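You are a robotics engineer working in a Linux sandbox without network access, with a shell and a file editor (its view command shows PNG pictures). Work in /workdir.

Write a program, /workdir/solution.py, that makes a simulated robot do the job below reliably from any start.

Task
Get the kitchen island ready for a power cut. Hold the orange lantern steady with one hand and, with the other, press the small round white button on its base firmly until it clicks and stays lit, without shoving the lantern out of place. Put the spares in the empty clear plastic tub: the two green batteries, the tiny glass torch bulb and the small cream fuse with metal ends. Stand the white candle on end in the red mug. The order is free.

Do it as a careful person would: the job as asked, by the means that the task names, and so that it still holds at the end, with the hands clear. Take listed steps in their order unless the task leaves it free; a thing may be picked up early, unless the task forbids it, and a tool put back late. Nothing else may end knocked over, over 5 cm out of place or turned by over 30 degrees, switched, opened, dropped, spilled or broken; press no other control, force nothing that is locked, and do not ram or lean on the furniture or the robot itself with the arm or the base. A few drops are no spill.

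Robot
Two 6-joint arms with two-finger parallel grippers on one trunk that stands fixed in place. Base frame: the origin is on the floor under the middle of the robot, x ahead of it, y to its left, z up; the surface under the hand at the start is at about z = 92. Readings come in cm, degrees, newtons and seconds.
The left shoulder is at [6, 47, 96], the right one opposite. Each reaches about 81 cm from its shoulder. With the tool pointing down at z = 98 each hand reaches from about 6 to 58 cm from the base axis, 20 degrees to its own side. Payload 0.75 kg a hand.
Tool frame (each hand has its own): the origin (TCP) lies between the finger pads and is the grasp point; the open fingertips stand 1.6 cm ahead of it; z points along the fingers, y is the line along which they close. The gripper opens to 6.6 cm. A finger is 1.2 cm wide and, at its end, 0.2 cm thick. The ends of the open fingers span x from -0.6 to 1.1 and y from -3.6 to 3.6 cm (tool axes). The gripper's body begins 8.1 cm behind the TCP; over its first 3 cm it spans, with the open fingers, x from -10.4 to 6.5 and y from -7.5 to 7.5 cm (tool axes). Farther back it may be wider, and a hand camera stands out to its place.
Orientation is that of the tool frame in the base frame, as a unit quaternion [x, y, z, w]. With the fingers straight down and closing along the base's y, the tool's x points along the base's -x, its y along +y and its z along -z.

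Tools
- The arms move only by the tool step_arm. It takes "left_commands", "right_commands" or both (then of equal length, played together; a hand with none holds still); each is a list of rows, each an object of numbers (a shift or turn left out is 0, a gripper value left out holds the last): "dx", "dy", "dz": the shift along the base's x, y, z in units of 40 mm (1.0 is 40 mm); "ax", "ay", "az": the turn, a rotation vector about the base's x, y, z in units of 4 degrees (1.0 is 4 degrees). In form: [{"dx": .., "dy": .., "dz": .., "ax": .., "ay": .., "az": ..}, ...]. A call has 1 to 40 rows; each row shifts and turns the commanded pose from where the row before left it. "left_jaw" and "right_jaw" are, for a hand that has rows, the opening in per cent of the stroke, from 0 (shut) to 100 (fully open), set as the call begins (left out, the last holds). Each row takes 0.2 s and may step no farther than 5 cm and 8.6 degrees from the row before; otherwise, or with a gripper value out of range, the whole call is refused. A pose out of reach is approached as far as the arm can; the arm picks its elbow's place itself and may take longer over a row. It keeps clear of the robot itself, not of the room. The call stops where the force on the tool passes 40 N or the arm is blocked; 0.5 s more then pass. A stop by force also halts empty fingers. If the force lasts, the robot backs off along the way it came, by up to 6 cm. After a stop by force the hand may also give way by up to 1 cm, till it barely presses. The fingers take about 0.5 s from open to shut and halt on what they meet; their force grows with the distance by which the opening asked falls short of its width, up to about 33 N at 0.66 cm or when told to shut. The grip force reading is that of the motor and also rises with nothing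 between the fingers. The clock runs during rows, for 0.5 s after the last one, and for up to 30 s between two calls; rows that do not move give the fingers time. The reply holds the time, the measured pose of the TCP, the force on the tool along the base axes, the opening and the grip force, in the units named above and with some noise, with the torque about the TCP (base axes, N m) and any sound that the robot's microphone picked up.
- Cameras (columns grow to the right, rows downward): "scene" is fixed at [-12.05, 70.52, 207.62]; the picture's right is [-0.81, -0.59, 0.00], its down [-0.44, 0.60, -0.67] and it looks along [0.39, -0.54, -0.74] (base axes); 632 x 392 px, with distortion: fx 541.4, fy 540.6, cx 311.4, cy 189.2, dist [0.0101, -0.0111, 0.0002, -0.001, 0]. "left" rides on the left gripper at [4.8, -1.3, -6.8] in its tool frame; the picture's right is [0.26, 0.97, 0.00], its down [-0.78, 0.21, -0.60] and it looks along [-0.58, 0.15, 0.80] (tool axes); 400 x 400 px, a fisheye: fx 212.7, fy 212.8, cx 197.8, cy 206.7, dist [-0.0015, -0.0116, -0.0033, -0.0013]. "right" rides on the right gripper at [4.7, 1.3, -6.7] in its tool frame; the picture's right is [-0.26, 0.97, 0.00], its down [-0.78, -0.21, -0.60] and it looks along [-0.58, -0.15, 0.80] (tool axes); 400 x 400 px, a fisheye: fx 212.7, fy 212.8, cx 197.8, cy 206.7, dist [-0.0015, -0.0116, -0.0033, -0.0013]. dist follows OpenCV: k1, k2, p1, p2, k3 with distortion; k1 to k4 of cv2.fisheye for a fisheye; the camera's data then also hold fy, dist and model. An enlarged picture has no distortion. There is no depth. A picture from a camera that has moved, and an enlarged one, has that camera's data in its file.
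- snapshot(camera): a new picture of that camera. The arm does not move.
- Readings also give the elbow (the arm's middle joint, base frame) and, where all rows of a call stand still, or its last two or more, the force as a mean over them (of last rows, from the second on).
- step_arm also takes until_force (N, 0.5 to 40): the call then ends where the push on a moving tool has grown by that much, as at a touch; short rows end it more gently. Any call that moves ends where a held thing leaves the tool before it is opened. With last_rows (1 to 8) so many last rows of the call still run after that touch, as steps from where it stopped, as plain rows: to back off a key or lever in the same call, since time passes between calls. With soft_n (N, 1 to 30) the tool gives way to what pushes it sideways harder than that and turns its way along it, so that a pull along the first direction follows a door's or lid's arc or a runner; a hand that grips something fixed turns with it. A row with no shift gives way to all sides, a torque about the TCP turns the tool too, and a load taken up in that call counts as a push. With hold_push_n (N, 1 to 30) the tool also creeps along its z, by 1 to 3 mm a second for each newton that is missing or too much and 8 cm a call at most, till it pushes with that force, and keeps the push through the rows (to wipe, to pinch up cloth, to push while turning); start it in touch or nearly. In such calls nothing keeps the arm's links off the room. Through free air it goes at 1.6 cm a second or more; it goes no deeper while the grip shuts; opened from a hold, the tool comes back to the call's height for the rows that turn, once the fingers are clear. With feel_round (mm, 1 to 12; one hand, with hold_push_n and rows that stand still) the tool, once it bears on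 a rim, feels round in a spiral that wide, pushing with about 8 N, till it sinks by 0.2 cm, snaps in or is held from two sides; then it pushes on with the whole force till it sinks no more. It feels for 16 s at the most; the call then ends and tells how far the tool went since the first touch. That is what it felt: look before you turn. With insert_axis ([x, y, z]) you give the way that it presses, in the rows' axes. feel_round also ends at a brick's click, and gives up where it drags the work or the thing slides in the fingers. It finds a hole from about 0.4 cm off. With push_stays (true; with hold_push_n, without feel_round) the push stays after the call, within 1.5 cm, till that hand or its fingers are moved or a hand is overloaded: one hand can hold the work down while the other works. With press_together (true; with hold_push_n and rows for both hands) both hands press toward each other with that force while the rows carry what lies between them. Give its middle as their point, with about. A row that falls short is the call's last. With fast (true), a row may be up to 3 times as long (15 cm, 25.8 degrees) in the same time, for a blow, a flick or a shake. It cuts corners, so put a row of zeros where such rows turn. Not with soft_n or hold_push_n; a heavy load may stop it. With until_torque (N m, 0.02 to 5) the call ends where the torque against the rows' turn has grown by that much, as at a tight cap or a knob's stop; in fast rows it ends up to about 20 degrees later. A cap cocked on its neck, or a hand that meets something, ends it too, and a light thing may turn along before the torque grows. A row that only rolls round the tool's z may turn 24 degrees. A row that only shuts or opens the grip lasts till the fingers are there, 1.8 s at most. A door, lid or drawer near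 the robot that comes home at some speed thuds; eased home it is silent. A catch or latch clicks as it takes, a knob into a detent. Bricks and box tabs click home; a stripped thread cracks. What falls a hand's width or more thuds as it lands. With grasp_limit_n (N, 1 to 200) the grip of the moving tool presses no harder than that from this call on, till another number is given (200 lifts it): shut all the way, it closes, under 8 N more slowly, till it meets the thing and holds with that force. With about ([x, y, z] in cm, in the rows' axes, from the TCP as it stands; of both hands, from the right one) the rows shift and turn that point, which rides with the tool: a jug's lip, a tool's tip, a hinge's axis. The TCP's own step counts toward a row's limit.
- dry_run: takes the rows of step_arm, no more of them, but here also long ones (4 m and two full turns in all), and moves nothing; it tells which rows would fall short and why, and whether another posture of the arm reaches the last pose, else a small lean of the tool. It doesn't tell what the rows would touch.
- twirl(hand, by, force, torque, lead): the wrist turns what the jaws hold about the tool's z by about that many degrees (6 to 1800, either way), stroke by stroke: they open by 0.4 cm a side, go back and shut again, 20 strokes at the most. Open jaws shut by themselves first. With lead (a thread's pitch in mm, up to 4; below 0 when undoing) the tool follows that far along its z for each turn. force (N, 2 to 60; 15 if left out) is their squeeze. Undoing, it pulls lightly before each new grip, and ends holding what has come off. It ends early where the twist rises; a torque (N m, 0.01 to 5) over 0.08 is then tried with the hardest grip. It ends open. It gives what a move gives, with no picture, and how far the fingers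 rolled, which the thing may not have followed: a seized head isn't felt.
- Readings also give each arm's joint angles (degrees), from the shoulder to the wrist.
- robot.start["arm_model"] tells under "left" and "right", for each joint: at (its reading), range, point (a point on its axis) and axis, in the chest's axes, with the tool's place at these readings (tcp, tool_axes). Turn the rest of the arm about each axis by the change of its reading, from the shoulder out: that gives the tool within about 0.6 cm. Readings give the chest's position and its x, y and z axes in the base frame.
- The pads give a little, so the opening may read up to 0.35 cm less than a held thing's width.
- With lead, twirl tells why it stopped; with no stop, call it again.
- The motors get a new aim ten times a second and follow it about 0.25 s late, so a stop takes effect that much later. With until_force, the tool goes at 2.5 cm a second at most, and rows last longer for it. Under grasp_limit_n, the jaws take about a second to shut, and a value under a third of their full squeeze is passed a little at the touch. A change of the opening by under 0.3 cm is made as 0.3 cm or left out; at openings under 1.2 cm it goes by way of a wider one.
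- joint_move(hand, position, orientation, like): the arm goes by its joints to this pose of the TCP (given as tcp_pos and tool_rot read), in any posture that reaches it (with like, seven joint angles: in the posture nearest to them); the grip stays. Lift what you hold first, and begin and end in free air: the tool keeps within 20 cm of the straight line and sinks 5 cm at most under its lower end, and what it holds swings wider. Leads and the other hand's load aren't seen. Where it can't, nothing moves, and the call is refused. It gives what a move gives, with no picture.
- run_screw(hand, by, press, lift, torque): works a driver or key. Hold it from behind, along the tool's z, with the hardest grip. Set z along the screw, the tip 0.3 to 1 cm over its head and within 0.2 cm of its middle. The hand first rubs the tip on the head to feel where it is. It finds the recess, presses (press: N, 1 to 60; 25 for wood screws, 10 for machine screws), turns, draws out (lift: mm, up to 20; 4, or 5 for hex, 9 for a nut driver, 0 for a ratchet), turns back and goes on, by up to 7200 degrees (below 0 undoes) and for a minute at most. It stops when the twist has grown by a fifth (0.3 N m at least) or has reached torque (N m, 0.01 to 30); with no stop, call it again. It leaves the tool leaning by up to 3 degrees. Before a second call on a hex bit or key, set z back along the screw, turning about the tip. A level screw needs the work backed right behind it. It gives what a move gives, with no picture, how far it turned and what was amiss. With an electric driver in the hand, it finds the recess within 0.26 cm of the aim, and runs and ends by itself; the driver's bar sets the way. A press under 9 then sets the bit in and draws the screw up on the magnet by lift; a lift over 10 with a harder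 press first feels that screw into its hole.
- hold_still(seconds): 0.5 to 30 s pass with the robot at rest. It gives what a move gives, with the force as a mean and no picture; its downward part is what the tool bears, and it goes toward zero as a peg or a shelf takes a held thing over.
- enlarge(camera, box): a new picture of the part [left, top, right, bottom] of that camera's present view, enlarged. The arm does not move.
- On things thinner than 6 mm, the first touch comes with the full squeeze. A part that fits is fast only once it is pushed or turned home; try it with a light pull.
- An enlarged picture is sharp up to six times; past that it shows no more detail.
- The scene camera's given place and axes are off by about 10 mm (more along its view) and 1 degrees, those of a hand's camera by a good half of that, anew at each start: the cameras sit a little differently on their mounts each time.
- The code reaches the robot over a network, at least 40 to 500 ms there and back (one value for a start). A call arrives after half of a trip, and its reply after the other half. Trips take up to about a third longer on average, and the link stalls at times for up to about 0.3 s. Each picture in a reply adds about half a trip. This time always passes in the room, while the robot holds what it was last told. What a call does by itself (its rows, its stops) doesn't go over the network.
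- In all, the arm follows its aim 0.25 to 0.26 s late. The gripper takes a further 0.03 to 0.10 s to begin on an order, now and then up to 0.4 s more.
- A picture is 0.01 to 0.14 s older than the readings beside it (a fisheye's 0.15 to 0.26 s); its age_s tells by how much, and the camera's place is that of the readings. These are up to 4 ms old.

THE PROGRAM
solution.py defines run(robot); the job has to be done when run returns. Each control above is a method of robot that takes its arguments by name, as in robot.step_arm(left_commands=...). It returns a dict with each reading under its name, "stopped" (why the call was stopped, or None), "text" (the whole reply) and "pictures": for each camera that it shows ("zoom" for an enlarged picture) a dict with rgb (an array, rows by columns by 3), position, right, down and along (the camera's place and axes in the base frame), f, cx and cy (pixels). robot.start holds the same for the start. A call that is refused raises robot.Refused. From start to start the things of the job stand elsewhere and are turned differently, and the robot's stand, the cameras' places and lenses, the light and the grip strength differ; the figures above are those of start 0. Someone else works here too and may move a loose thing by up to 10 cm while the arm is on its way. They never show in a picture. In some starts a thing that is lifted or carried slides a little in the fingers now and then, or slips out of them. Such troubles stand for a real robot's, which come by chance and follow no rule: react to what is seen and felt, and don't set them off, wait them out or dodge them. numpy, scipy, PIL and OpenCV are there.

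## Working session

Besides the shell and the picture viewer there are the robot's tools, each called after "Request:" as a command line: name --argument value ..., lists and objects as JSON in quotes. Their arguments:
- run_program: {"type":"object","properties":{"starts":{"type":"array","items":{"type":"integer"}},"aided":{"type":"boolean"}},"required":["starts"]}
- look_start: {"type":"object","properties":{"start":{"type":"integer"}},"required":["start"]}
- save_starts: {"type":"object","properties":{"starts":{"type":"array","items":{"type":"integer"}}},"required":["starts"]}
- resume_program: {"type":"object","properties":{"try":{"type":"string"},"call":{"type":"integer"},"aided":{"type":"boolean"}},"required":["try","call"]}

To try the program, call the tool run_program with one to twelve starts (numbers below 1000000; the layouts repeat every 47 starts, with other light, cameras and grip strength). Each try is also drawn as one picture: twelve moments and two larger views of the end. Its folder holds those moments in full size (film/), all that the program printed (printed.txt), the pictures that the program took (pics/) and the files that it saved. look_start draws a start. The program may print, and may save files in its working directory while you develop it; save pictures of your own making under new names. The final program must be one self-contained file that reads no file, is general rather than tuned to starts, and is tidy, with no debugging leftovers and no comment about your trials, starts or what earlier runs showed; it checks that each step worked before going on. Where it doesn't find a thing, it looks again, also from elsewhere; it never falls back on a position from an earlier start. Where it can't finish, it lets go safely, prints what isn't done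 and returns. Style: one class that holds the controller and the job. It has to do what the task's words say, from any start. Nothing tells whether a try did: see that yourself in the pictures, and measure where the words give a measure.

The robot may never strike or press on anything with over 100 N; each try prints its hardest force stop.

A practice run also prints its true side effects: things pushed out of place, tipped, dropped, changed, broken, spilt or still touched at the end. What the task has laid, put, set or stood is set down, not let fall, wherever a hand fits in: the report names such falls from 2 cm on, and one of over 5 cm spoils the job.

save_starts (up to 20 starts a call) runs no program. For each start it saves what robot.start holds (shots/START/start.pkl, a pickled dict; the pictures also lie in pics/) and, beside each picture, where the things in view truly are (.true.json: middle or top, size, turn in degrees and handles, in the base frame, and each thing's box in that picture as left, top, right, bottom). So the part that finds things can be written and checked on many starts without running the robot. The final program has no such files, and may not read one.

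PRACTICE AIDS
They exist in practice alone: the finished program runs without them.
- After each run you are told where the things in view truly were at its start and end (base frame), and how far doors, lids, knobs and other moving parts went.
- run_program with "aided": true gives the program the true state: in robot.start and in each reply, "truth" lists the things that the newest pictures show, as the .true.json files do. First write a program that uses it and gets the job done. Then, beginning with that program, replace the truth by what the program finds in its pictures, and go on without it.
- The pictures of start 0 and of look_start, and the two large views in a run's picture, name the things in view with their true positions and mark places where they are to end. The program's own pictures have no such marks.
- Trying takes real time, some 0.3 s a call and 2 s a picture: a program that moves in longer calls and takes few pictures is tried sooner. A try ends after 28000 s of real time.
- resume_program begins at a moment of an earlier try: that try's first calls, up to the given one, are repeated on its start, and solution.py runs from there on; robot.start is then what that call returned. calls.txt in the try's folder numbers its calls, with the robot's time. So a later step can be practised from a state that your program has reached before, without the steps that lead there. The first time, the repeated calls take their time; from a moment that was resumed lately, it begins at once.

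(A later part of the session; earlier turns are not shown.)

View /tmp/a.png

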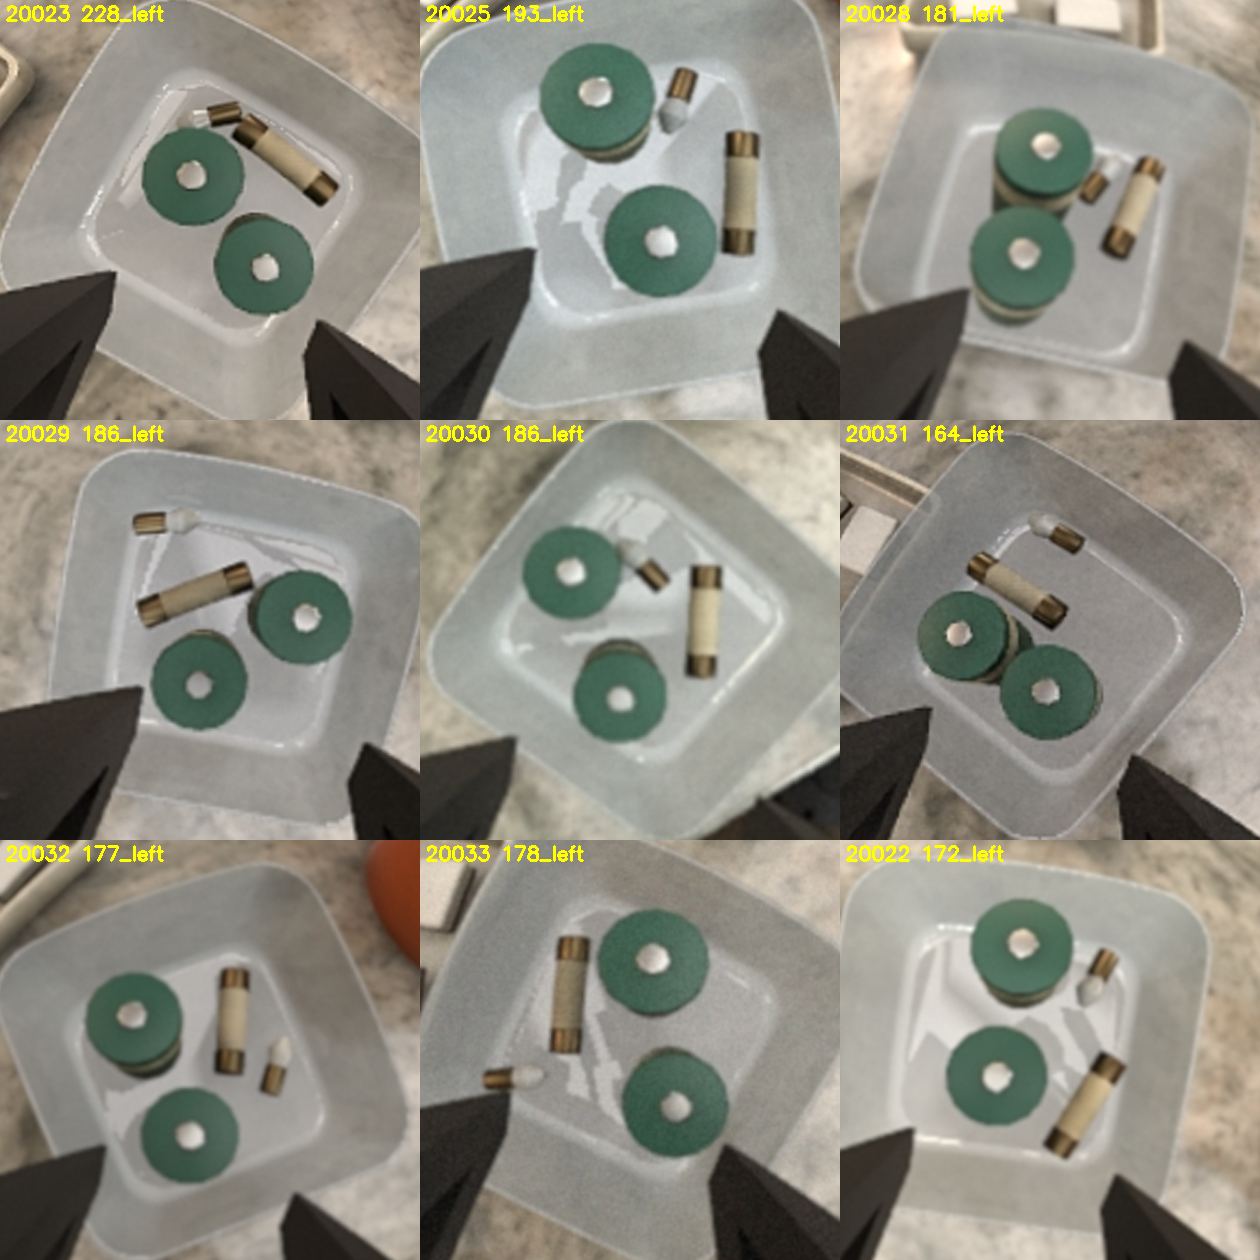

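```bash
cd /workdir && head -5 runs/054_start20023/calls.txt; for d in runs/054_start*; do echo $d $(grep -ci click $d/calls.txt); done; grep -n "click" solution.py | head -30
```

```text
1 3.4 s step_arm
2 5.2 s step_arm
3 5.3 s enlarge
4 5.4 s enlarge
5 5.5 s enlarge
runs/054_start20022 0
runs/054_start20023 0
runs/054_start20024 0
runs/054_start20025 0
runs/054_start20026 0
runs/054_start20027 0
runs/054_start20028 0
runs/054_start20029 0
runs/054_start20030 0
runs/054_start20031 0
runs/054_start20032 0
runs/054_start20033 0
979:        self.lantern_place, self.misses, self.clicked = None, 0, False
984:        """Uses one of the robot's controls and keeps its readings. A click at the held lantern is its button's."""
988:        if "click" in str(reply.get("heard")) and any(map(self.holds_lantern, self.arms)):
989:            self.clicked = True
2102:        """Feeds a fingertip forward until the button clicks, presses it home and eases off again."""
2107:        while steps and (self.clicked or pushed < 24):
2117:            if pushed > 10 and not self.clicked:
2121:            if self.clicked:
2127:        if self.clicked:
2143:        if not self.clicked:
2144:            raise Setback("the button did not click")
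```

View /workdir/runs/054_start20029/film.png

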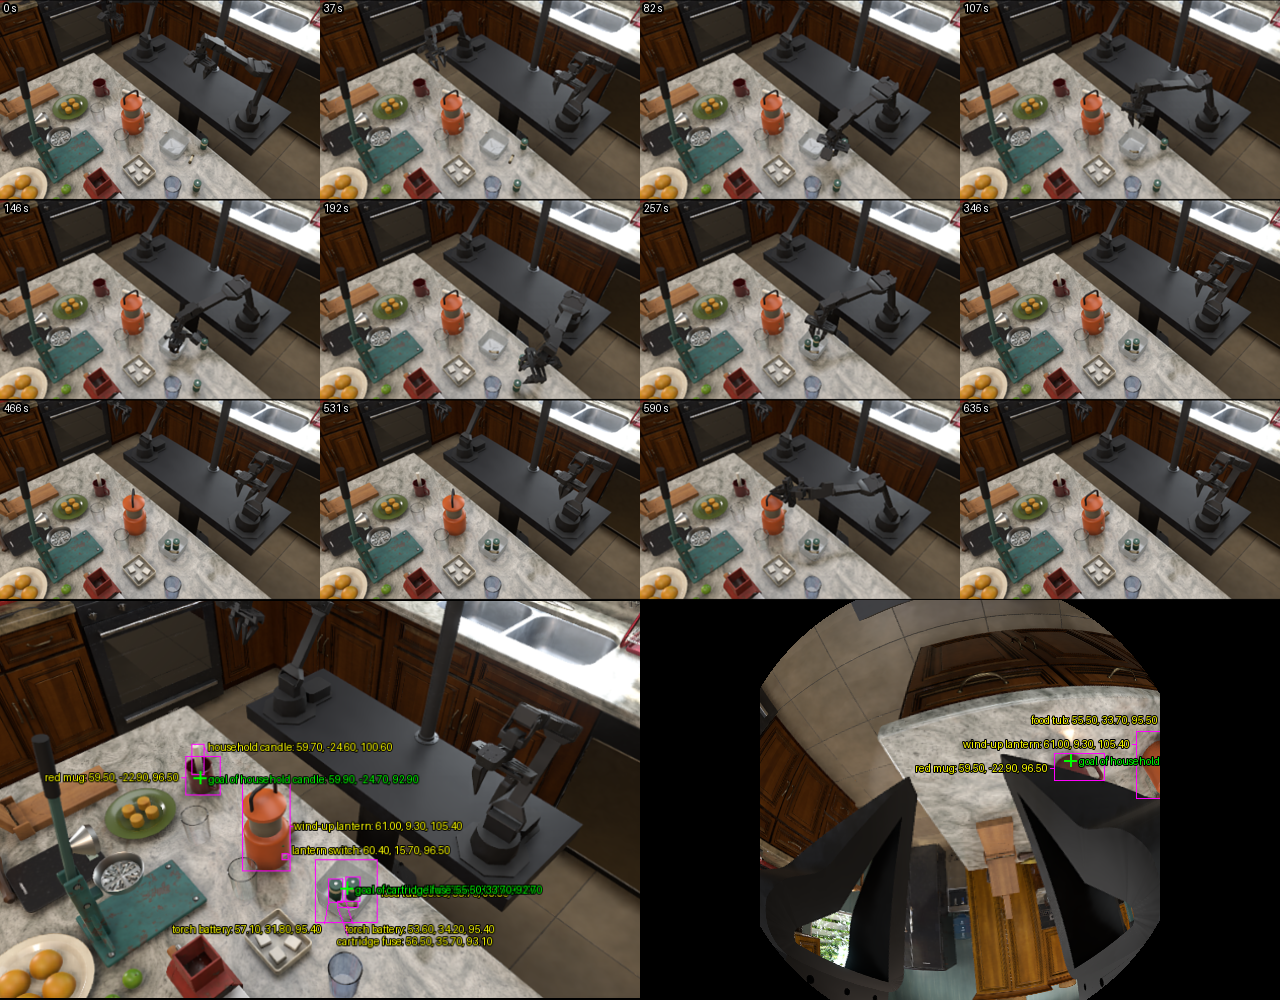

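Request:
run_program --starts '[20034,20035,20036,20037,20038,20039,20040,20041,20042,20043,20044,20045]'

```text
start 20034: the program ran to its end; ended at 524 s after 276 calls; force stops 3, the hardest at 40 N; side effects: none; picture: runs/055_start20034/film.png
truly, at the start (base frame, cm): wind-up lantern middle [48.6, -18.8, 105.4], turned 138.0 degrees; lantern switch middle [52.8, -14.1, 96.5], slid to -0.0 (shut 0.0, open 0.4); torch battery middle [43.4, 16.7, 95.0], turned 179.0 degrees; food tub middle [51.3, -1.9, 95.5], turned -9.0 degrees; torch battery middle [52.6, 15.9, 95.0], turned 98.0 degrees; torch bulb middle [36.4, -10.3, 92.6], turned -85.0 degrees; cartridge fuse middle [36.8, 1.6, 92.7], turned -67.0 degrees; household candle middle [37.0, -35.3, 93.0], turned 130.0 degrees; red mug middle [37.9, -50.5, 96.5], turned 77.0 degrees; lantern crank middle [42.0, -12.9, 95.5], turned to 0.0 degrees (shut 0.0, open 360.0); sugar cane stick middle [59.2, 38.0, 93.4], turned -176.0 degrees; juice glass middle [63.0, -15.0, 96.8], turned 90.0 degrees; sugar cane stick middle [62.8, 38.0, 93.4], turned -4.0 degrees; juice glass middle [65.0, 60.0, 96.8], turned 90.0 degrees; juice glass middle [62.0, -38.0, 96.8], turned 90.0 degrees
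truly, at the end (base frame, cm): wind-up lantern middle [48.3, -19.4, 105.4], turned 141.0 degrees; lantern switch middle [52.3, -14.4, 96.5], slid to -0.0 (shut 0.0, open 0.4); torch battery middle [50.1, -5.3, 95.4], turned -155.0 degrees; food tub middle [51.2, -2.3, 95.5], turned -8.0 degrees; torch battery middle [49.4, -1.0, 95.4], turned 52.0 degrees; household candle middle [37.8, -52.0, 100.6], turned -158.0 degrees; red mug middle [37.9, -50.5, 96.5], turned 77.0 degrees; sugar cane stick middle [59.2, 38.0, 93.4], turned -176.0 degrees; lantern crank middle [41.4, -13.7, 95.5], turned to -0.1 degrees (shut 0.0, open 360.0); juice glass middle [62.0, -38.0, 96.8], turned 90.0 degrees
truly, parts that move: lantern switch slides from 0 (shut) to 4 (open) mm: -0 at the start, -0 to 4 on the way, -0 at the end; lantern crank turns from 0 (shut) to 360 (open) degrees: 0 at the start, -0.1 to 0 on the way, -0.1 at the end; island bowl cupboard left drawer slides from 0 (shut) to 300 (open) mm: 0 at the start, 0 to 0 on the way, 0 at the end; cane mill crank turns from 0 (shut) to 360 (open) degrees: -0 at the start, -0 to -0 on the way, -0 at the end; island gadget cupboard left drawer slides from 0 (shut) to 300 (open) mm: 0 at the start, 0 to 0 on the way, 0 at the end; island bowl cupboard right drawer slides from 0 (shut) to 300 (open) mm: 0 at the start, 0 to 0 on the way, 0 at the end; island gadget cupboard right drawer slides from 0 (shut) to 300 (open) mm: 0 at the start, 0 to 0 on the way, 0 at the end
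Setback: the left arm was stopped: stopped in row 4 (left hand): the force on the tool passed its limit at 40 N (the readings are from after the stop); the commanded pose is now the measured one.
Setback: the left arm was stopped: stopped in row 3 (left hand): the force on the tool passed its limit at 40 N (the readings are from after the stop); the commanded pose is now the measured one.
Setback: the left arm was stopped: stopped in row 3 (left hand): the force on the tool passed its limit at 40 N (the readings are from after the stop); the commanded pose is now the measured one.
The job is done.

start 20035: the program ran to its end; ended at 397 s after 241 calls; force stops 0; side effects: none; picture: runs/055_start20035/film.png
truly, at the start (base frame, cm): wind-up lantern middle [49.5, -10.9, 105.4], turned -70.0 degrees; lantern switch middle [43.5, -13.0, 96.5], slid to -0.0 (shut 0.0, open 0.4); torch battery middle [37.6, 32.5, 95.0], turned -79.0 degrees; food tub middle [51.7, 20.5, 95.5], turned -87.0 degrees; torch battery middle [42.8, 38.4, 95.0], turned -156.0 degrees; torch bulb middle [34.9, 4.7, 92.6], turned 41.0 degrees; cartridge fuse middle [33.2, 24.8, 92.7], turned 88.0 degrees; household candle middle [33.9, -15.1, 93.0], turned -14.0 degrees; red mug middle [41.0, -34.0, 96.5], turned -57.0 degrees; lantern crank middle [52.5, -19.3, 95.5], turned to 0.0 degrees (shut 0.0, open 360.0); island gadget cupboard right drawer middle [46.8, -51.7, 76.8], slid to 0.0 (shut 0.0, open 30.0); coconut piece middle [63.7, 19.3, 93.1], turned 96.0 degrees; coconut piece middle [63.7, 24.7, 93.1], turned 105.0 degrees; juice glass middle [63.0, 5.0, 96.8], turned 90.0 degrees; fried plantain piece middle [67.6, -38.4, 93.9], turned 90.0 degrees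; juice glass middle [62.0, 40.0, 96.8], turned 90.0 degrees
truly, at the end (base frame, cm): wind-up lantern middle [49.8, -10.8, 105.4], turned -73.0 degrees; lantern switch middle [43.7, -12.6, 96.5], slid to -0.0 (shut 0.0, open 0.4); torch battery middle [51.5, 17.8, 95.4], turned -18.0 degrees; food tub middle [51.8, 20.4, 95.5], turned -86.0 degrees; torch battery middle [50.7, 21.3, 95.4], turned -37.0 degrees; cartridge fuse middle [54.1, 22.9, 93.1], turned -139.0 degrees; household candle middle [40.7, -31.7, 100.6], turned -138.0 degrees; red mug middle [41.0, -34.0, 96.5], turned -57.0 degrees; sugar cane stick middle [59.2, 58.0, 93.4], turned -176.0 degrees; juice glass middle [62.0, 40.0, 96.8], turned 90.0 degrees
truly, parts that move: lantern switch slides from 0 (shut) to 4 (open) mm: -0 at the start, -0 to 3.2 on the way, -0 at the end; lantern crank turns from 0 (shut) to 360 (open) degrees: 0 at the start, -0.1 to 0 on the way, -0.1 at the end; island gadget cupboard right drawer slides from 0 (shut) to 300 (open) mm: 0 at the start, 0 to 0 on the way, 0 at the end; island gadget cupboard left drawer slides from 0 (shut) to 300 (open) mm: 0 at the start, 0 to 0 on the way, 0 at the end; island bowl cupboard right drawer slides from 0 (shut) to 300 (open) mm: 0 at the start, 0 to 0 on the way, 0 at the end
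The job is done.

start 20036: the program ran to its end; ended at 766 s after 399 calls; force stops 0; side effects: food tub tipped; cartridge fuse on the floor; food tub was pushed out of place; picture: runs/055_start20036/film.png
truly, at the start (base frame, cm): wind-up lantern middle [58.0, -26.7, 105.4], turned 176.0 degrees; lantern switch middle [58.5, -20.4, 96.5], slid to -0.0 (shut 0.0, open 0.4); torch battery middle [49.9, 19.1, 95.0], turned 27.0 degrees; food tub middle [46.5, -9.9, 95.5], turned -105.0 degrees; torch battery middle [46.4, 26.1, 95.0], turned -146.0 degrees; torch bulb middle [38.8, 0.4, 92.6], turned 2.0 degrees; cartridge fuse middle [44.9, 10.8, 92.7], turned -89.0 degrees; household candle middle [35.1, -44.7, 93.0], turned 150.0 degrees; red mug middle [51.9, -56.6, 96.5], turned -94.0 degrees; sugar cane stick middle [59.2, 38.0, 93.4], turned -176.0 degrees; sugar cane stick middle [62.8, 38.0, 93.4], turned -4.0 degrees; juice glass middle [65.0, 60.0, 96.8], turned 90.0 degrees
truly, at the end (base frame, cm): wind-up lantern middle [59.0, -26.9, 105.4], turned 177.0 degrees; lantern switch middle [59.3, -20.6, 96.5], slid to -0.0 (shut 0.0, open 0.4); torch battery middle [42.8, -13.8, 94.0], turned 97.0 degrees; food tub middle [43.0, -10.4, 97.7], turned -84.0 degrees; torch battery middle [42.5, -10.3, 94.0], turned -83.0 degrees; torch bulb middle [43.8, -5.9, 92.8], turned 62.0 degrees; household candle middle [52.6, -54.7, 100.6], turned -140.0 degrees; red mug middle [51.9, -56.6, 96.5], turned -94.0 degrees; lantern crank middle [50.1, -26.5, 95.5], turned to 0.0 degrees (shut 0.0, open 360.0); sugar cane stick middle [59.2, 38.0, 93.4], turned -176.0 degrees
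truly, parts that move: lantern switch slides from 0 (shut) to 4 (open) mm: -0 at the start, -0 to 4 on the way, -0 at the end; lantern crank turns from 0 (shut) to 360 (open) degrees: 0 at the start, 0 to 0 on the way, 0 at the end; island bowl cupboard left drawer slides from 0 (shut) to 300 (open) mm: 0 at the start, 0 to 0 on the way, 0 at the end; cane mill crank turns from 0 (shut) to 360 (open) degrees: -0 at the start, -0 to -0 on the way, -0 at the end; island bowl cupboard right drawer slides from 0 (shut) to 300 (open) mm: 0 at the start, 0 to 0 on the way, 0 at the end; island gadget cupboard left drawer slides from 0 (shut) to 300 (open) mm: 0 at the start, 0 to 0 on the way, 0 at the end; island gadget cupboard right drawer slides from 0 (shut) to 300 (open) mm: 0 at the start, 0 to 0 on the way, 0 at the end; citrus press lever turns from 0 (shut) to 80 (open) degrees: -0 at the start, -0 to -0 on the way, -0 at the end
Setback: the fuse does not show where it was.
Setback: the candle does not show where it was.
Setback: the candle has slipped out of the right hand.
Setback: something is in the left hand's way.
Setback: something is in the left hand's way.
Setback: the left arm has no clear way.
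Setback: the right arm cannot move straight there.
The job is done.

start 20037: the program ran to its end; ended at 412 s after 244 calls; force stops 0; side effects: none; picture: runs/055_start20037/film.png
truly, at the start (base frame, cm): wind-up lantern middle [52.7, -5.7, 105.4], turned -114.0 degrees; lantern switch middle [46.9, -3.2, 96.5], slid to -0.0 (shut 0.0, open 0.4); torch battery middle [67.7, 26.6, 95.0], turned 74.0 degrees; food tub middle [64.8, 16.3, 95.5], turned -100.0 degrees; torch battery middle [59.2, 41.0, 95.0], turned -150.0 degrees; torch bulb middle [53.9, 8.5, 92.6], turned -176.0 degrees; cartridge fuse middle [49.2, 31.3, 92.7], turned 22.0 degrees; household candle middle [51.7, -23.7, 93.0], turned -178.0 degrees; red mug middle [64.2, -35.3, 96.5], turned -133.0 degrees; lantern crank middle [49.1, -13.9, 95.5], turned to 0.0 degrees (shut 0.0, open 360.0)
truly, at the end (base frame, cm): wind-up lantern middle [52.7, -5.7, 105.4], turned -113.0 degrees; lantern switch middle [46.9, -3.2, 96.5], slid to -0.0 (shut 0.0, open 0.4); torch battery middle [62.7, 16.8, 95.4], turned 95.0 degrees; food tub middle [64.8, 16.3, 95.5], turned -100.0 degrees; torch battery middle [67.1, 16.7, 95.4], turned -155.0 degrees; cartridge fuse middle [66.1, 12.0, 93.1], turned 67.0 degrees; household candle middle [65.9, -34.4, 100.6], turned -129.0 degrees; red mug middle [64.2, -35.3, 96.5], turned -133.0 degrees
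truly, parts that move: lantern switch slides from 0 (shut) to 4 (open) mm: -0 at the start, -0 to 4 on the way, -0 at the end; lantern crank turns from 0 (shut) to 360 (open) degrees: 0 at the start, 0 to 0 on the way, -0 at the end; island bowl cupboard right drawer slides from 0 (shut) to 300 (open) mm: 0 at the start, 0 to 0 on the way, 0 at the end; island gadget cupboard right drawer slides from 0 (shut) to 300 (open) mm: 0 at the start, 0 to 0 on the way, 0 at the end; island gadget cupboard left drawer slides from 0 (shut) to 300 (open) mm: 0 at the start, 0 to 0 on the way, 0 at the end; kitchen scale tare button slides from 0 (shut) to 2 (open) mm: -0 at the start, -0 to -0 on the way, -0 at the end
Setback: the bulb does not show where it was.
The job is done.

start 20038: the program ran to its end; ended at 566 s after 278 calls; force stops 0; side effects: none; picture: runs/055_start20038/film.png
truly, at the start (base frame, cm): wind-up lantern middle [53.0, -19.8, 105.4], turned 109.0 degrees; torch battery middle [39.4, 24.9, 95.0], turned 71.0 degrees; food tub middle [57.6, 6.1, 95.5], turned 88.0 degrees; torch battery middle [48.1, 11.6, 95.0], turned 90.0 degrees; torch bulb middle [46.9, -8.8, 92.6], turned -136.0 degrees; cartridge fuse middle [46.1, 2.2, 92.7], turned -55.0 degrees; household candle middle [37.9, -23.4, 93.0], turned 176.0 degrees; red mug middle [54.1, -37.4, 96.5], turned -177.0 degrees; sugar cane stick middle [64.2, 43.0, 93.4], turned -175.0 degrees
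truly, at the end (base frame, cm): wind-up lantern middle [52.5, -19.5, 105.4], turned 108.0 degrees; lantern switch middle [58.5, -17.5, 96.5], slid to -0.0 (shut 0.0, open 0.4); torch battery middle [56.2, 7.5, 95.4], turned -17.0 degrees; food tub middle [57.6, 6.1, 95.5], turned 88.0 degrees; torch battery middle [60.3, 5.2, 95.4], turned 44.0 degrees; torch bulb middle [60.6, 1.8, 93.0], turned 172.0 degrees; cartridge fuse middle [55.9, 3.2, 93.1], turned -118.0 degrees; household candle middle [56.1, -37.2, 100.6], turned -87.0 degrees; red mug middle [54.1, -37.4, 96.5], turned -177.0 degrees
truly, parts that move: lantern switch slides from 0 (shut) to 4 (open) mm: -0 at the start, -0 to 4 on the way, -0 at the end; island bowl cupboard left drawer slides from 0 (shut) to 300 (open) mm: 0 at the start, 0 to 0 on the way, 0 at the end; lantern crank turns from 0 (shut) to 360 (open) degrees: 0 at the start, 0 to 0 on the way, 0 at the end; island bowl cupboard right drawer slides from 0 (shut) to 300 (open) mm: 0 at the start, 0 to 0 on the way, 0 at the end; island gadget cupboard left drawer slides from 0 (shut) to 300 (open) mm: 0 at the start, 0 to 0 on the way, 0 at the end; island gadget cupboard right drawer slides from 0 (shut) to 300 (open) mm: 0 at the start, 0 to 0 on the way, 0 at the end
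Setback: the right arm was stopped: stopped in row 7 (right hand): the held thing left the tool; the commanded pose is now the measured one.
Setback: the candle has slipped out of the right hand.
The job is done.

start 20039: the program ran to its end; ended at 496 s after 262 calls; force stops 0; side effects: none; picture: runs/055_start20039/film.png
truly, at the start (base frame, cm): wind-up lantern middle [46.1, -19.3, 105.4], turned 122.0 degrees; torch battery middle [43.9, 20.1, 95.0], turned 172.0 degrees; food tub middle [52.7, 1.4, 95.5], turned 90.0 degrees; torch battery middle [36.5, 14.6, 95.0], turned -147.0 degrees; torch bulb middle [32.3, -2.2, 92.6], turned -68.0 degrees; cartridge fuse middle [39.5, 4.1, 92.7], turned -174.0 degrees; household candle middle [39.0, -39.7, 93.0], turned -178.0 degrees; red mug middle [51.2, -38.2, 96.5], turned 111.0 degrees; lantern crank middle [41.4, -11.8, 95.5], turned to 0.0 degrees (shut 0.0, open 360.0); sugar cane stick middle [59.2, 38.0, 93.4], turned -176.0 degrees; juice glass middle [63.0, -15.0, 96.8], turned 90.0 degrees; sugar cane stick middle [62.8, 38.0, 93.4], turned -4.0 degrees; juice glass middle [65.0, 60.0, 96.8], turned 90.0 degrees; juice glass middle [62.0, -38.0, 96.8], turned 90.0 degrees
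truly, at the end (base frame, cm): wind-up lantern middle [45.5, -19.5, 105.4], turned 121.0 degrees; lantern switch middle [51.0, -16.2, 96.5], slid to -0.0 (shut 0.0, open 0.4); torch battery middle [49.6, 3.2, 95.7], turned -173.0 degrees; food tub middle [52.3, 0.7, 95.5], turned 88.0 degrees; torch battery middle [51.3, -2.7, 95.4], turned -103.0 degrees; cartridge fuse middle [55.8, -0.9, 93.1], turned -155.0 degrees; household candle middle [51.9, -39.6, 100.6], turned -124.0 degrees; red mug middle [51.2, -38.2, 96.5], turned 111.0 degrees; sugar cane stick middle [59.2, 38.0, 93.4], turned -176.0 degrees; juice glass middle [62.0, -38.0, 96.8], turned 90.0 degrees
truly, parts that move: lantern crank turns from 0 (shut) to 360 (open) degrees: 0 at the start, 0 to 0 on the way, -0 at the end; lantern switch slides from 0 (shut) to 4 (open) mm: -0 at the start, -0 to 4 on the way, -0 at the end; island bowl cupboard left drawer slides from 0 (shut) to 300 (open) mm: 0 at the start, 0 to 0 on the way, 0 at the end; cane mill crank turns from 0 (shut) to 360 (open) degrees: -0 at the start, -0 to -0 on the way, -0 at the end; island bowl cupboard right drawer slides from 0 (shut) to 300 (open) mm: 0 at the start, 0 to 0 on the way, 0 at the end; island gadget cupboard left drawer slides from 0 (shut) to 300 (open) mm: 0 at the start, 0 to 0 on the way, 0 at the end; citrus press lever turns from 0 (shut) to 80 (open) degrees: -0 at the start, -0 to -0 on the way, -0 at the end
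The job is done.

start 20040: the program ran to its end; ended at 454 s after 258 calls; force stops 0; side effects: none; picture: runs/055_start20040/film.png
truly, at the start (base frame, cm): wind-up lantern middle [55.2, -17.1, 105.4], turned -110.0 degrees; lantern switch middle [49.2, -14.9, 96.5], slid to -0.0 (shut 0.0, open 0.4); torch battery middle [43.8, 28.9, 95.0], turned 62.0 degrees; food tub middle [56.5, 10.2, 95.5], turned -80.0 degrees; torch battery middle [48.6, 21.5, 95.0], turned -150.0 degrees; torch bulb middle [37.6, -7.4, 92.6], turned 53.0 degrees; cartridge fuse middle [37.1, 20.6, 92.7], turned -131.0 degrees; household candle middle [50.9, -32.8, 93.1], turned -75.0 degrees; red mug middle [52.8, -46.4, 96.5], turned 40.0 degrees; sugar cane stick middle [64.2, 43.0, 93.4], turned -176.0 degrees
truly, at the end (base frame, cm): wind-up lantern middle [55.3, -17.1, 105.4], turned -111.0 degrees; lantern switch middle [49.4, -14.8, 96.5], slid to -0.0 (shut 0.0, open 0.4); torch battery middle [55.1, 12.7, 95.4], turned 58.0 degrees; food tub middle [56.4, 10.6, 95.5], turned -80.0 degrees; torch battery middle [59.9, 10.7, 95.4], turned -139.0 degrees; torch bulb middle [56.6, 9.2, 93.0], turned 61.0 degrees; household candle middle [51.6, -47.6, 100.6], turned 18.0 degrees; red mug middle [52.8, -46.4, 96.5], turned 40.0 degrees
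truly, parts that move: lantern switch slides from 0 (shut) to 4 (open) mm: -0 at the start, -0 to 4 on the way, -0 at the end; island bowl cupboard left drawer slides from 0 (shut) to 300 (open) mm: 0 at the start, 0 to 0 on the way, 0 at the end; cane mill crank turns from 0 (shut) to 360 (open) degrees: -0 at the start, -0 to -0 on the way, -0 at the end; island bowl cupboard right drawer slides from 0 (shut) to 300 (open) mm: 0 at the start, 0 to 0 on the way, 0 at the end; lantern crank turns from 0 (shut) to 360 (open) degrees: 0.1 at the start, 0 to 0.1 on the way, 0 at the end; island gadget cupboard left drawer slides from 0 (shut) to 300 (open) mm: 0 at the start, 0 to 0 on the way, 0 at the end; citrus press lever turns from 0 (shut) to 80 (open) degrees: -0 at the start, -0 to -0 on the way, -0 at the end
Setback: the fuse does not come to rest at the right height.
The job is done.

start 20041: the program ran to its end; ended at 755 s after 408 calls; force stops 1, the hardest at 40 N; side effects: none; picture: runs/055_start20041/film.png
truly, at the start (base frame, cm): wind-up lantern middle [54.1, -10.4, 105.4], turned 58.0 degrees; torch battery middle [48.1, 27.5, 95.0], turned -143.0 degrees; food tub middle [53.7, 7.3, 95.5], turned 81.0 degrees; torch battery middle [57.8, 18.6, 95.0], turned 18.0 degrees; torch bulb middle [43.3, -11.4, 92.6], turned 27.0 degrees; cartridge fuse middle [44.7, 10.3, 92.7], turned -177.0 degrees; household candle middle [37.9, -33.0, 93.0], turned 176.0 degrees; red mug middle [54.9, -26.8, 96.5], turned -103.0 degrees; sugar cane stick middle [64.2, 43.0, 93.4], turned -176.0 degrees; sugar cane stick middle [67.8, 43.0, 93.4], turned -4.0 degrees; juice glass middle [67.0, -33.0, 96.8], turned 90.0 degrees
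truly, at the end (base frame, cm): wind-up lantern middle [51.3, -12.6, 105.4], turned -143.0 degrees; lantern switch middle [47.5, -7.5, 96.5], slid to -0.0 (shut 0.0, open 0.4); torch battery middle [56.5, 7.4, 95.4], turned 166.0 degrees; food tub middle [54.2, 7.2, 95.5], turned 80.0 degrees; torch battery middle [52.9, 8.5, 95.4], turned 11.0 degrees; cartridge fuse middle [56.2, 3.8, 93.1], turned -141.0 degrees; household candle middle [55.0, -24.9, 100.6], turned -102.0 degrees; red mug middle [54.9, -26.8, 96.5], turned -103.0 degrees; lantern crank middle [44.3, -18.0, 95.5], turned to 0.1 degrees (shut 0.0, open 360.0)
truly, parts that move: lantern switch slides from 0 (shut) to 4 (open) mm: -0 at the start, -0 to 4 on the way, -0 at the end; island bowl cupboard left drawer slides from 0 (shut) to 300 (open) mm: 0 at the start, 0 to 0 on the way, 0 at the end; cane mill crank turns from 0 (shut) to 360 (open) degrees: -0 at the start, -0 to -0 on the way, -0 at the end; lantern crank turns from 0 (shut) to 360 (open) degrees: 0 at the start, 0 to 0.1 on the way, 0.1 at the end; island bowl cupboard right drawer slides from 0 (shut) to 300 (open) mm: 0 at the start, 0 to 0 on the way, 0 at the end; island gadget cupboard right drawer slides from 0 (shut) to 300 (open) mm: 0 at the start, 0 to 0 on the way, 0 at the end; island gadget cupboard left drawer slides from 0 (shut) to 300 (open) mm: 0 at the start, 0 to 0 on the way, 0 at the end
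Setback: something is in the right hand's way.
Setback: the right arm was stopped: stopped in row 11 (right hand): the force on the tool passed its limit at 40 N (the readings are from after the stop); the commanded pose is now the measured one.
Setback: the right arm cannot move straight there.
Setback: the right arm cannot move straight there.
Setback: the right arm cannot move straight there.
Setback: there is no way to move the lantern.
Setback: there is no way to move the lantern.
Setback: there is no way to move the lantern.
Setback: there is no way to move the lantern.
Setback: there is no way to move the lantern.
Setback: there is no way to move the lantern.
Setback: there is no way to move the lantern.
Setback: there is no way to move the lantern.
Setback: there is no way to move the lantern.
Setback: there is no way to move the lantern.
Setback: there is no way to move the lantern.
Setback: there is no way to move the lantern.
Not done: put the lantern back as it stood.

start 20042: the program ran to its end; ended at 433 s after 229 calls; force stops 0; side effects: none; picture: runs/055_start20042/film.png
truly, at the start (base frame, cm): wind-up lantern middle [56.8, 4.1, 105.4], turned -120.0 degrees; lantern switch middle [51.3, 7.2, 96.5], slid to -0.0 (shut 0.0, open 0.4); torch battery middle [53.2, 35.9, 95.0], turned -124.0 degrees; food tub middle [59.0, 24.0, 95.5], turned -6.0 degrees; torch battery middle [56.3, 44.5, 95.0], turned 59.0 degrees; torch bulb middle [41.6, 7.2, 92.6], turned -114.0 degrees; cartridge fuse middle [42.4, 27.7, 92.7], turned -94.0 degrees; household candle middle [43.4, -15.8, 93.0], turned 162.0 degrees; red mug middle [58.6, -19.6, 96.5], turned -45.0 degrees
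truly, at the end (base frame, cm): wind-up lantern middle [57.2, 3.8, 105.4], turned -122.0 degrees; lantern switch middle [51.8, 7.2, 96.5], slid to -0.0 (shut 0.0, open 0.4); torch battery middle [58.2, 22.2, 95.4], turned -126.0 degrees; food tub middle [59.0, 24.0, 95.5], turned -6.0 degrees; torch battery middle [57.4, 26.1, 95.4], turned 55.0 degrees; torch bulb middle [62.2, 21.2, 93.0], turned -98.0 degrees; cartridge fuse middle [61.7, 23.9, 93.1], turned -98.0 degrees; household candle middle [57.1, -18.6, 100.6], turned -102.0 degrees; red mug middle [58.6, -19.6, 96.5], turned -45.0 degrees
truly, parts that move: lantern switch slides from 0 (shut) to 4 (open) mm: -0 at the start, -0 to 3.7 on the way, -0 at the end; lantern crank turns from 0 (shut) to 360 (open) degrees: 0 at the start, 0 to 0 on the way, -0 at the end; island gadget cupboard right drawer slides from 0 (shut) to 300 (open) mm: 0 at the start, 0 to 0 on the way, 0 at the end; island gadget cupboard left drawer slides from 0 (shut) to 300 (open) mm: 0 at the start, 0 to 0 on the way, 0 at the end; island bowl cupboard right drawer slides from 0 (shut) to 300 (open) mm: 0 at the start, 0 to 0 on the way, 0 at the end
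The job is done.

start 20043: the program ran to its end; ended at 588 s after 312 calls; force stops 0; side effects: none; picture: runs/055_start20043/film.png
truly, at the start (base frame, cm): wind-up lantern middle [53.4, -14.8, 105.4], turned -4.0 degrees; lantern switch middle [53.0, -21.1, 96.5], slid to -0.0 (shut 0.0, open 0.4); torch battery middle [37.4, 13.6, 95.0], turned -105.0 degrees; food tub middle [56.4, 8.6, 95.5], turned -88.0 degrees; torch battery middle [58.2, 27.0, 95.0], turned 84.0 degrees; torch bulb middle [38.6, -4.0, 92.6], turned 132.0 degrees; cartridge fuse middle [43.7, 4.9, 92.7], turned 58.0 degrees; household candle middle [41.6, -34.8, 93.0], turned 158.0 degrees; red mug middle [54.1, -33.1, 96.5], turned 156.0 degrees; sugar cane stick middle [64.2, 43.0, 93.4], turned -176.0 degrees
truly, at the end (base frame, cm): wind-up lantern middle [53.0, -15.1, 105.4], turned -1.0 degrees; lantern switch middle [52.9, -21.4, 96.5], slid to -0.0 (shut 0.0, open 0.4); torch battery middle [58.3, 11.5, 95.4], turned -128.0 degrees; food tub middle [56.5, 8.7, 95.5], turned -88.0 degrees; torch battery middle [53.9, 9.5, 95.4], turned 128.0 degrees; household candle middle [56.3, -33.8, 100.6], turned -98.0 degrees; red mug middle [54.1, -33.1, 96.5], turned 156.0 degrees
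truly, parts that move: lantern switch slides from 0 (shut) to 4 (open) mm: -0 at the start, -0 to 4 on the way, -0 at the end; island bowl cupboard left drawer slides from 0 (shut) to 300 (open) mm: 0 at the start, 0 to 0 on the way, 0 at the end; cane mill crank turns from 0 (shut) to 360 (open) degrees: -0 at the start, -0 to -0 on the way, -0 at the end; island bowl cupboard right drawer slides from 0 (shut) to 300 (open) mm: 0 at the start, 0 to 0 on the way, 0 at the end; lantern crank turns from 0 (shut) to 360 (open) degrees: 0 at the start, 0 to 0 on the way, 0 at the end; island gadget cupboard left drawer slides from 0 (shut) to 300 (open) mm: 0 at the start, 0 to 0 on the way, 0 at the end; island gadget cupboard right drawer slides from 0 (shut) to 300 (open) mm: 0 at the start, 0 to 0 on the way, 0 at the end
Setback: the battery does not show where it was.
Setback: the candle has slipped out of the right hand.
Setback: something is in the right hand's way.
The job is done.

start 20044: the program ran to its end; ended at 658 s after 325 calls; force stops 0; side effects: none; picture: runs/055_start20044/film.png
truly, at the start (base frame, cm): wind-up lantern middle [48.4, -12.6, 105.4], turned 66.0 degrees; lantern switch middle [54.2, -15.2, 96.5], slid to -0.0 (shut 0.0, open 0.4); torch battery middle [39.5, 25.5, 95.0], turned -57.0 degrees; food tub middle [48.1, 8.5, 95.5], turned 165.0 degrees; torch battery middle [53.1, 23.7, 95.0], turned 25.0 degrees; torch bulb middle [33.0, 0.8, 92.6], turned 20.0 degrees; cartridge fuse middle [36.1, 16.9, 92.7], turned -143.0 degrees; household candle middle [37.5, -16.9, 93.0], turned 0.0 degrees; red mug middle [49.1, -38.5, 96.5], turned 63.0 degrees; sugar cane stick middle [59.2, 48.0, 93.4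], turned -176.0 degrees; sugar cane stick middle [62.8, 48.0, 93.4], turned -4.0 degrees; juice glass middle [62.0, 30.0, 96.8], turned 90.0 degrees; juice glass middle [62.0, -28.0, 96.8], turned 90.0 degrees; sugar cane stick middle [66.8, 48.0, 93.4], turned -4.0 degrees; fried plantain piece middle [67.6, -48.4, 93.9], turned 90.0 degrees; fried plantain piece middle [67.6, -43.6, 93.9], turned 90.0 degrees
truly, at the end (base frame, cm): wind-up lantern middle [48.2, -12.7, 105.4], turned 65.0 degrees; lantern switch middle [53.9, -15.4, 96.5], slid to -0.0 (shut 0.0, open 0.4); torch battery middle [47.6, 10.0, 95.4], turned -71.0 degrees; food tub middle [48.1, 8.5, 95.5], turned 165.0 degrees; torch battery middle [47.2, 5.5, 95.4], turned 3.0 degrees; torch bulb middle [50.1, 5.5, 93.0], turned 12.0 degrees; cartridge fuse middle [51.8, 9.2, 93.1], turned 170.0 degrees; household candle middle [47.4, -39.9, 100.6], turned -141.0 degrees; red mug middle [49.1, -38.5, 96.5], turned 63.0 degrees
truly, parts that move: lantern switch slides from 0 (shut) to 4 (open) mm: -0 at the start, -0 to 4 on the way, -0 at the end; island gadget cupboard right drawer slides from 0 (shut) to 300 (open) mm: 0 at the start, 0 to 0 on the way, 0 at the end; island bowl cupboard left drawer slides from 0 (shut) to 300 (open) mm: 0 at the start, 0 to 0 on the way, 0 at the end; cane mill crank turns from 0 (shut) to 360 (open) degrees: -0 at the start, -0 to -0 on the way, -0 at the end; lantern crank turns from 0 (shut) to 360 (open) degrees: 0 at the start, -0.8 to 0 on the way, -0.8 at the end; island bowl cupboard right drawer slides from 0 (shut) to 300 (open) mm: 0 at the start, 0 to 0 on the way, 0 at the end; island gadget cupboard left drawer slides from 0 (shut) to 300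 (open) mm: 0 at the start, 0 to 0 on the way, 0 at the end; citrus press lever turns from 0 (shut) to 80 (open) degrees: -0 at the start, -0 to -0 on the way, -0 at the end
Setback: the bulb does not show where it was.
Setback: the right arm cannot move straight there.
The job is done.

start 20045: the program ran to its end; ended at 509 s after 268 calls; force stops 0; side effects: none; picture: runs/055_start20045/film.png
truly, at the start (base frame, cm): wind-up lantern middle [49.7, -10.5, 105.4], turned -1.0 degrees; lantern switch middle [49.6, -16.8, 96.5], slid to -0.0 (shut 0.0, open 0.4); torch battery middle [39.6, 26.6, 95.0], turned -117.0 degrees; food tub middle [52.7, 4.2, 95.5], turned 166.0 degrees; torch battery middle [52.4, 27.4, 95.0], turned 9.0 degrees; torch bulb middle [36.3, -1.6, 92.6], turned 175.0 degrees; cartridge fuse middle [55.8, 20.7, 92.7], turned -83.0 degrees; household candle middle [50.0, -27.5, 93.0], turned 91.0 degrees; red mug middle [46.4, -37.8, 96.5], turned 41.0 degrees; sugar cane stick middle [64.2, 53.0, 93.4], turned -176.0 degrees
truly, at the end (base frame, cm): wind-up lantern middle [49.9, -10.1, 105.4], turned -1.0 degrees; lantern switch middle [49.8, -16.5, 96.5], slid to -0.0 (shut 0.0, open 0.4); food tub middle [52.9, 4.1, 95.5], turned 166.0 degrees; torch battery middle [51.8, 5.6, 95.4], turned -54.0 degrees; household candle middle [45.1, -36.6, 100.6], turned -107.0 degrees; red mug middle [46.5, -37.9, 96.5], turned 37.0 degrees
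truly, parts that move: lantern switch slides from 0 (shut) to 4 (open) mm: -0 at the start, -0 to 4 on the way, -0 at the end; island bowl cupboard right drawer slides from 0 (shut) to 300 (open) mm: 0 at the start, 0 to 0 on the way, 0 at the end; lantern crank turns from 0 (shut) to 360 (open) degrees: 0 at the start, 0 to 0 on the way, 0 at the end; island gadget cupboard right drawer slides from 0 (shut) to 300 (open) mm: 0 at the start, 0 to 0 on the way, 0 at the end; island gadget cupboard left drawer slides from 0 (shut) to 300 (open) mm: 0 at the start, 0 to 0 on the way, 0 at the end
Setback: the mug does not show where it was.
The job is done.
```

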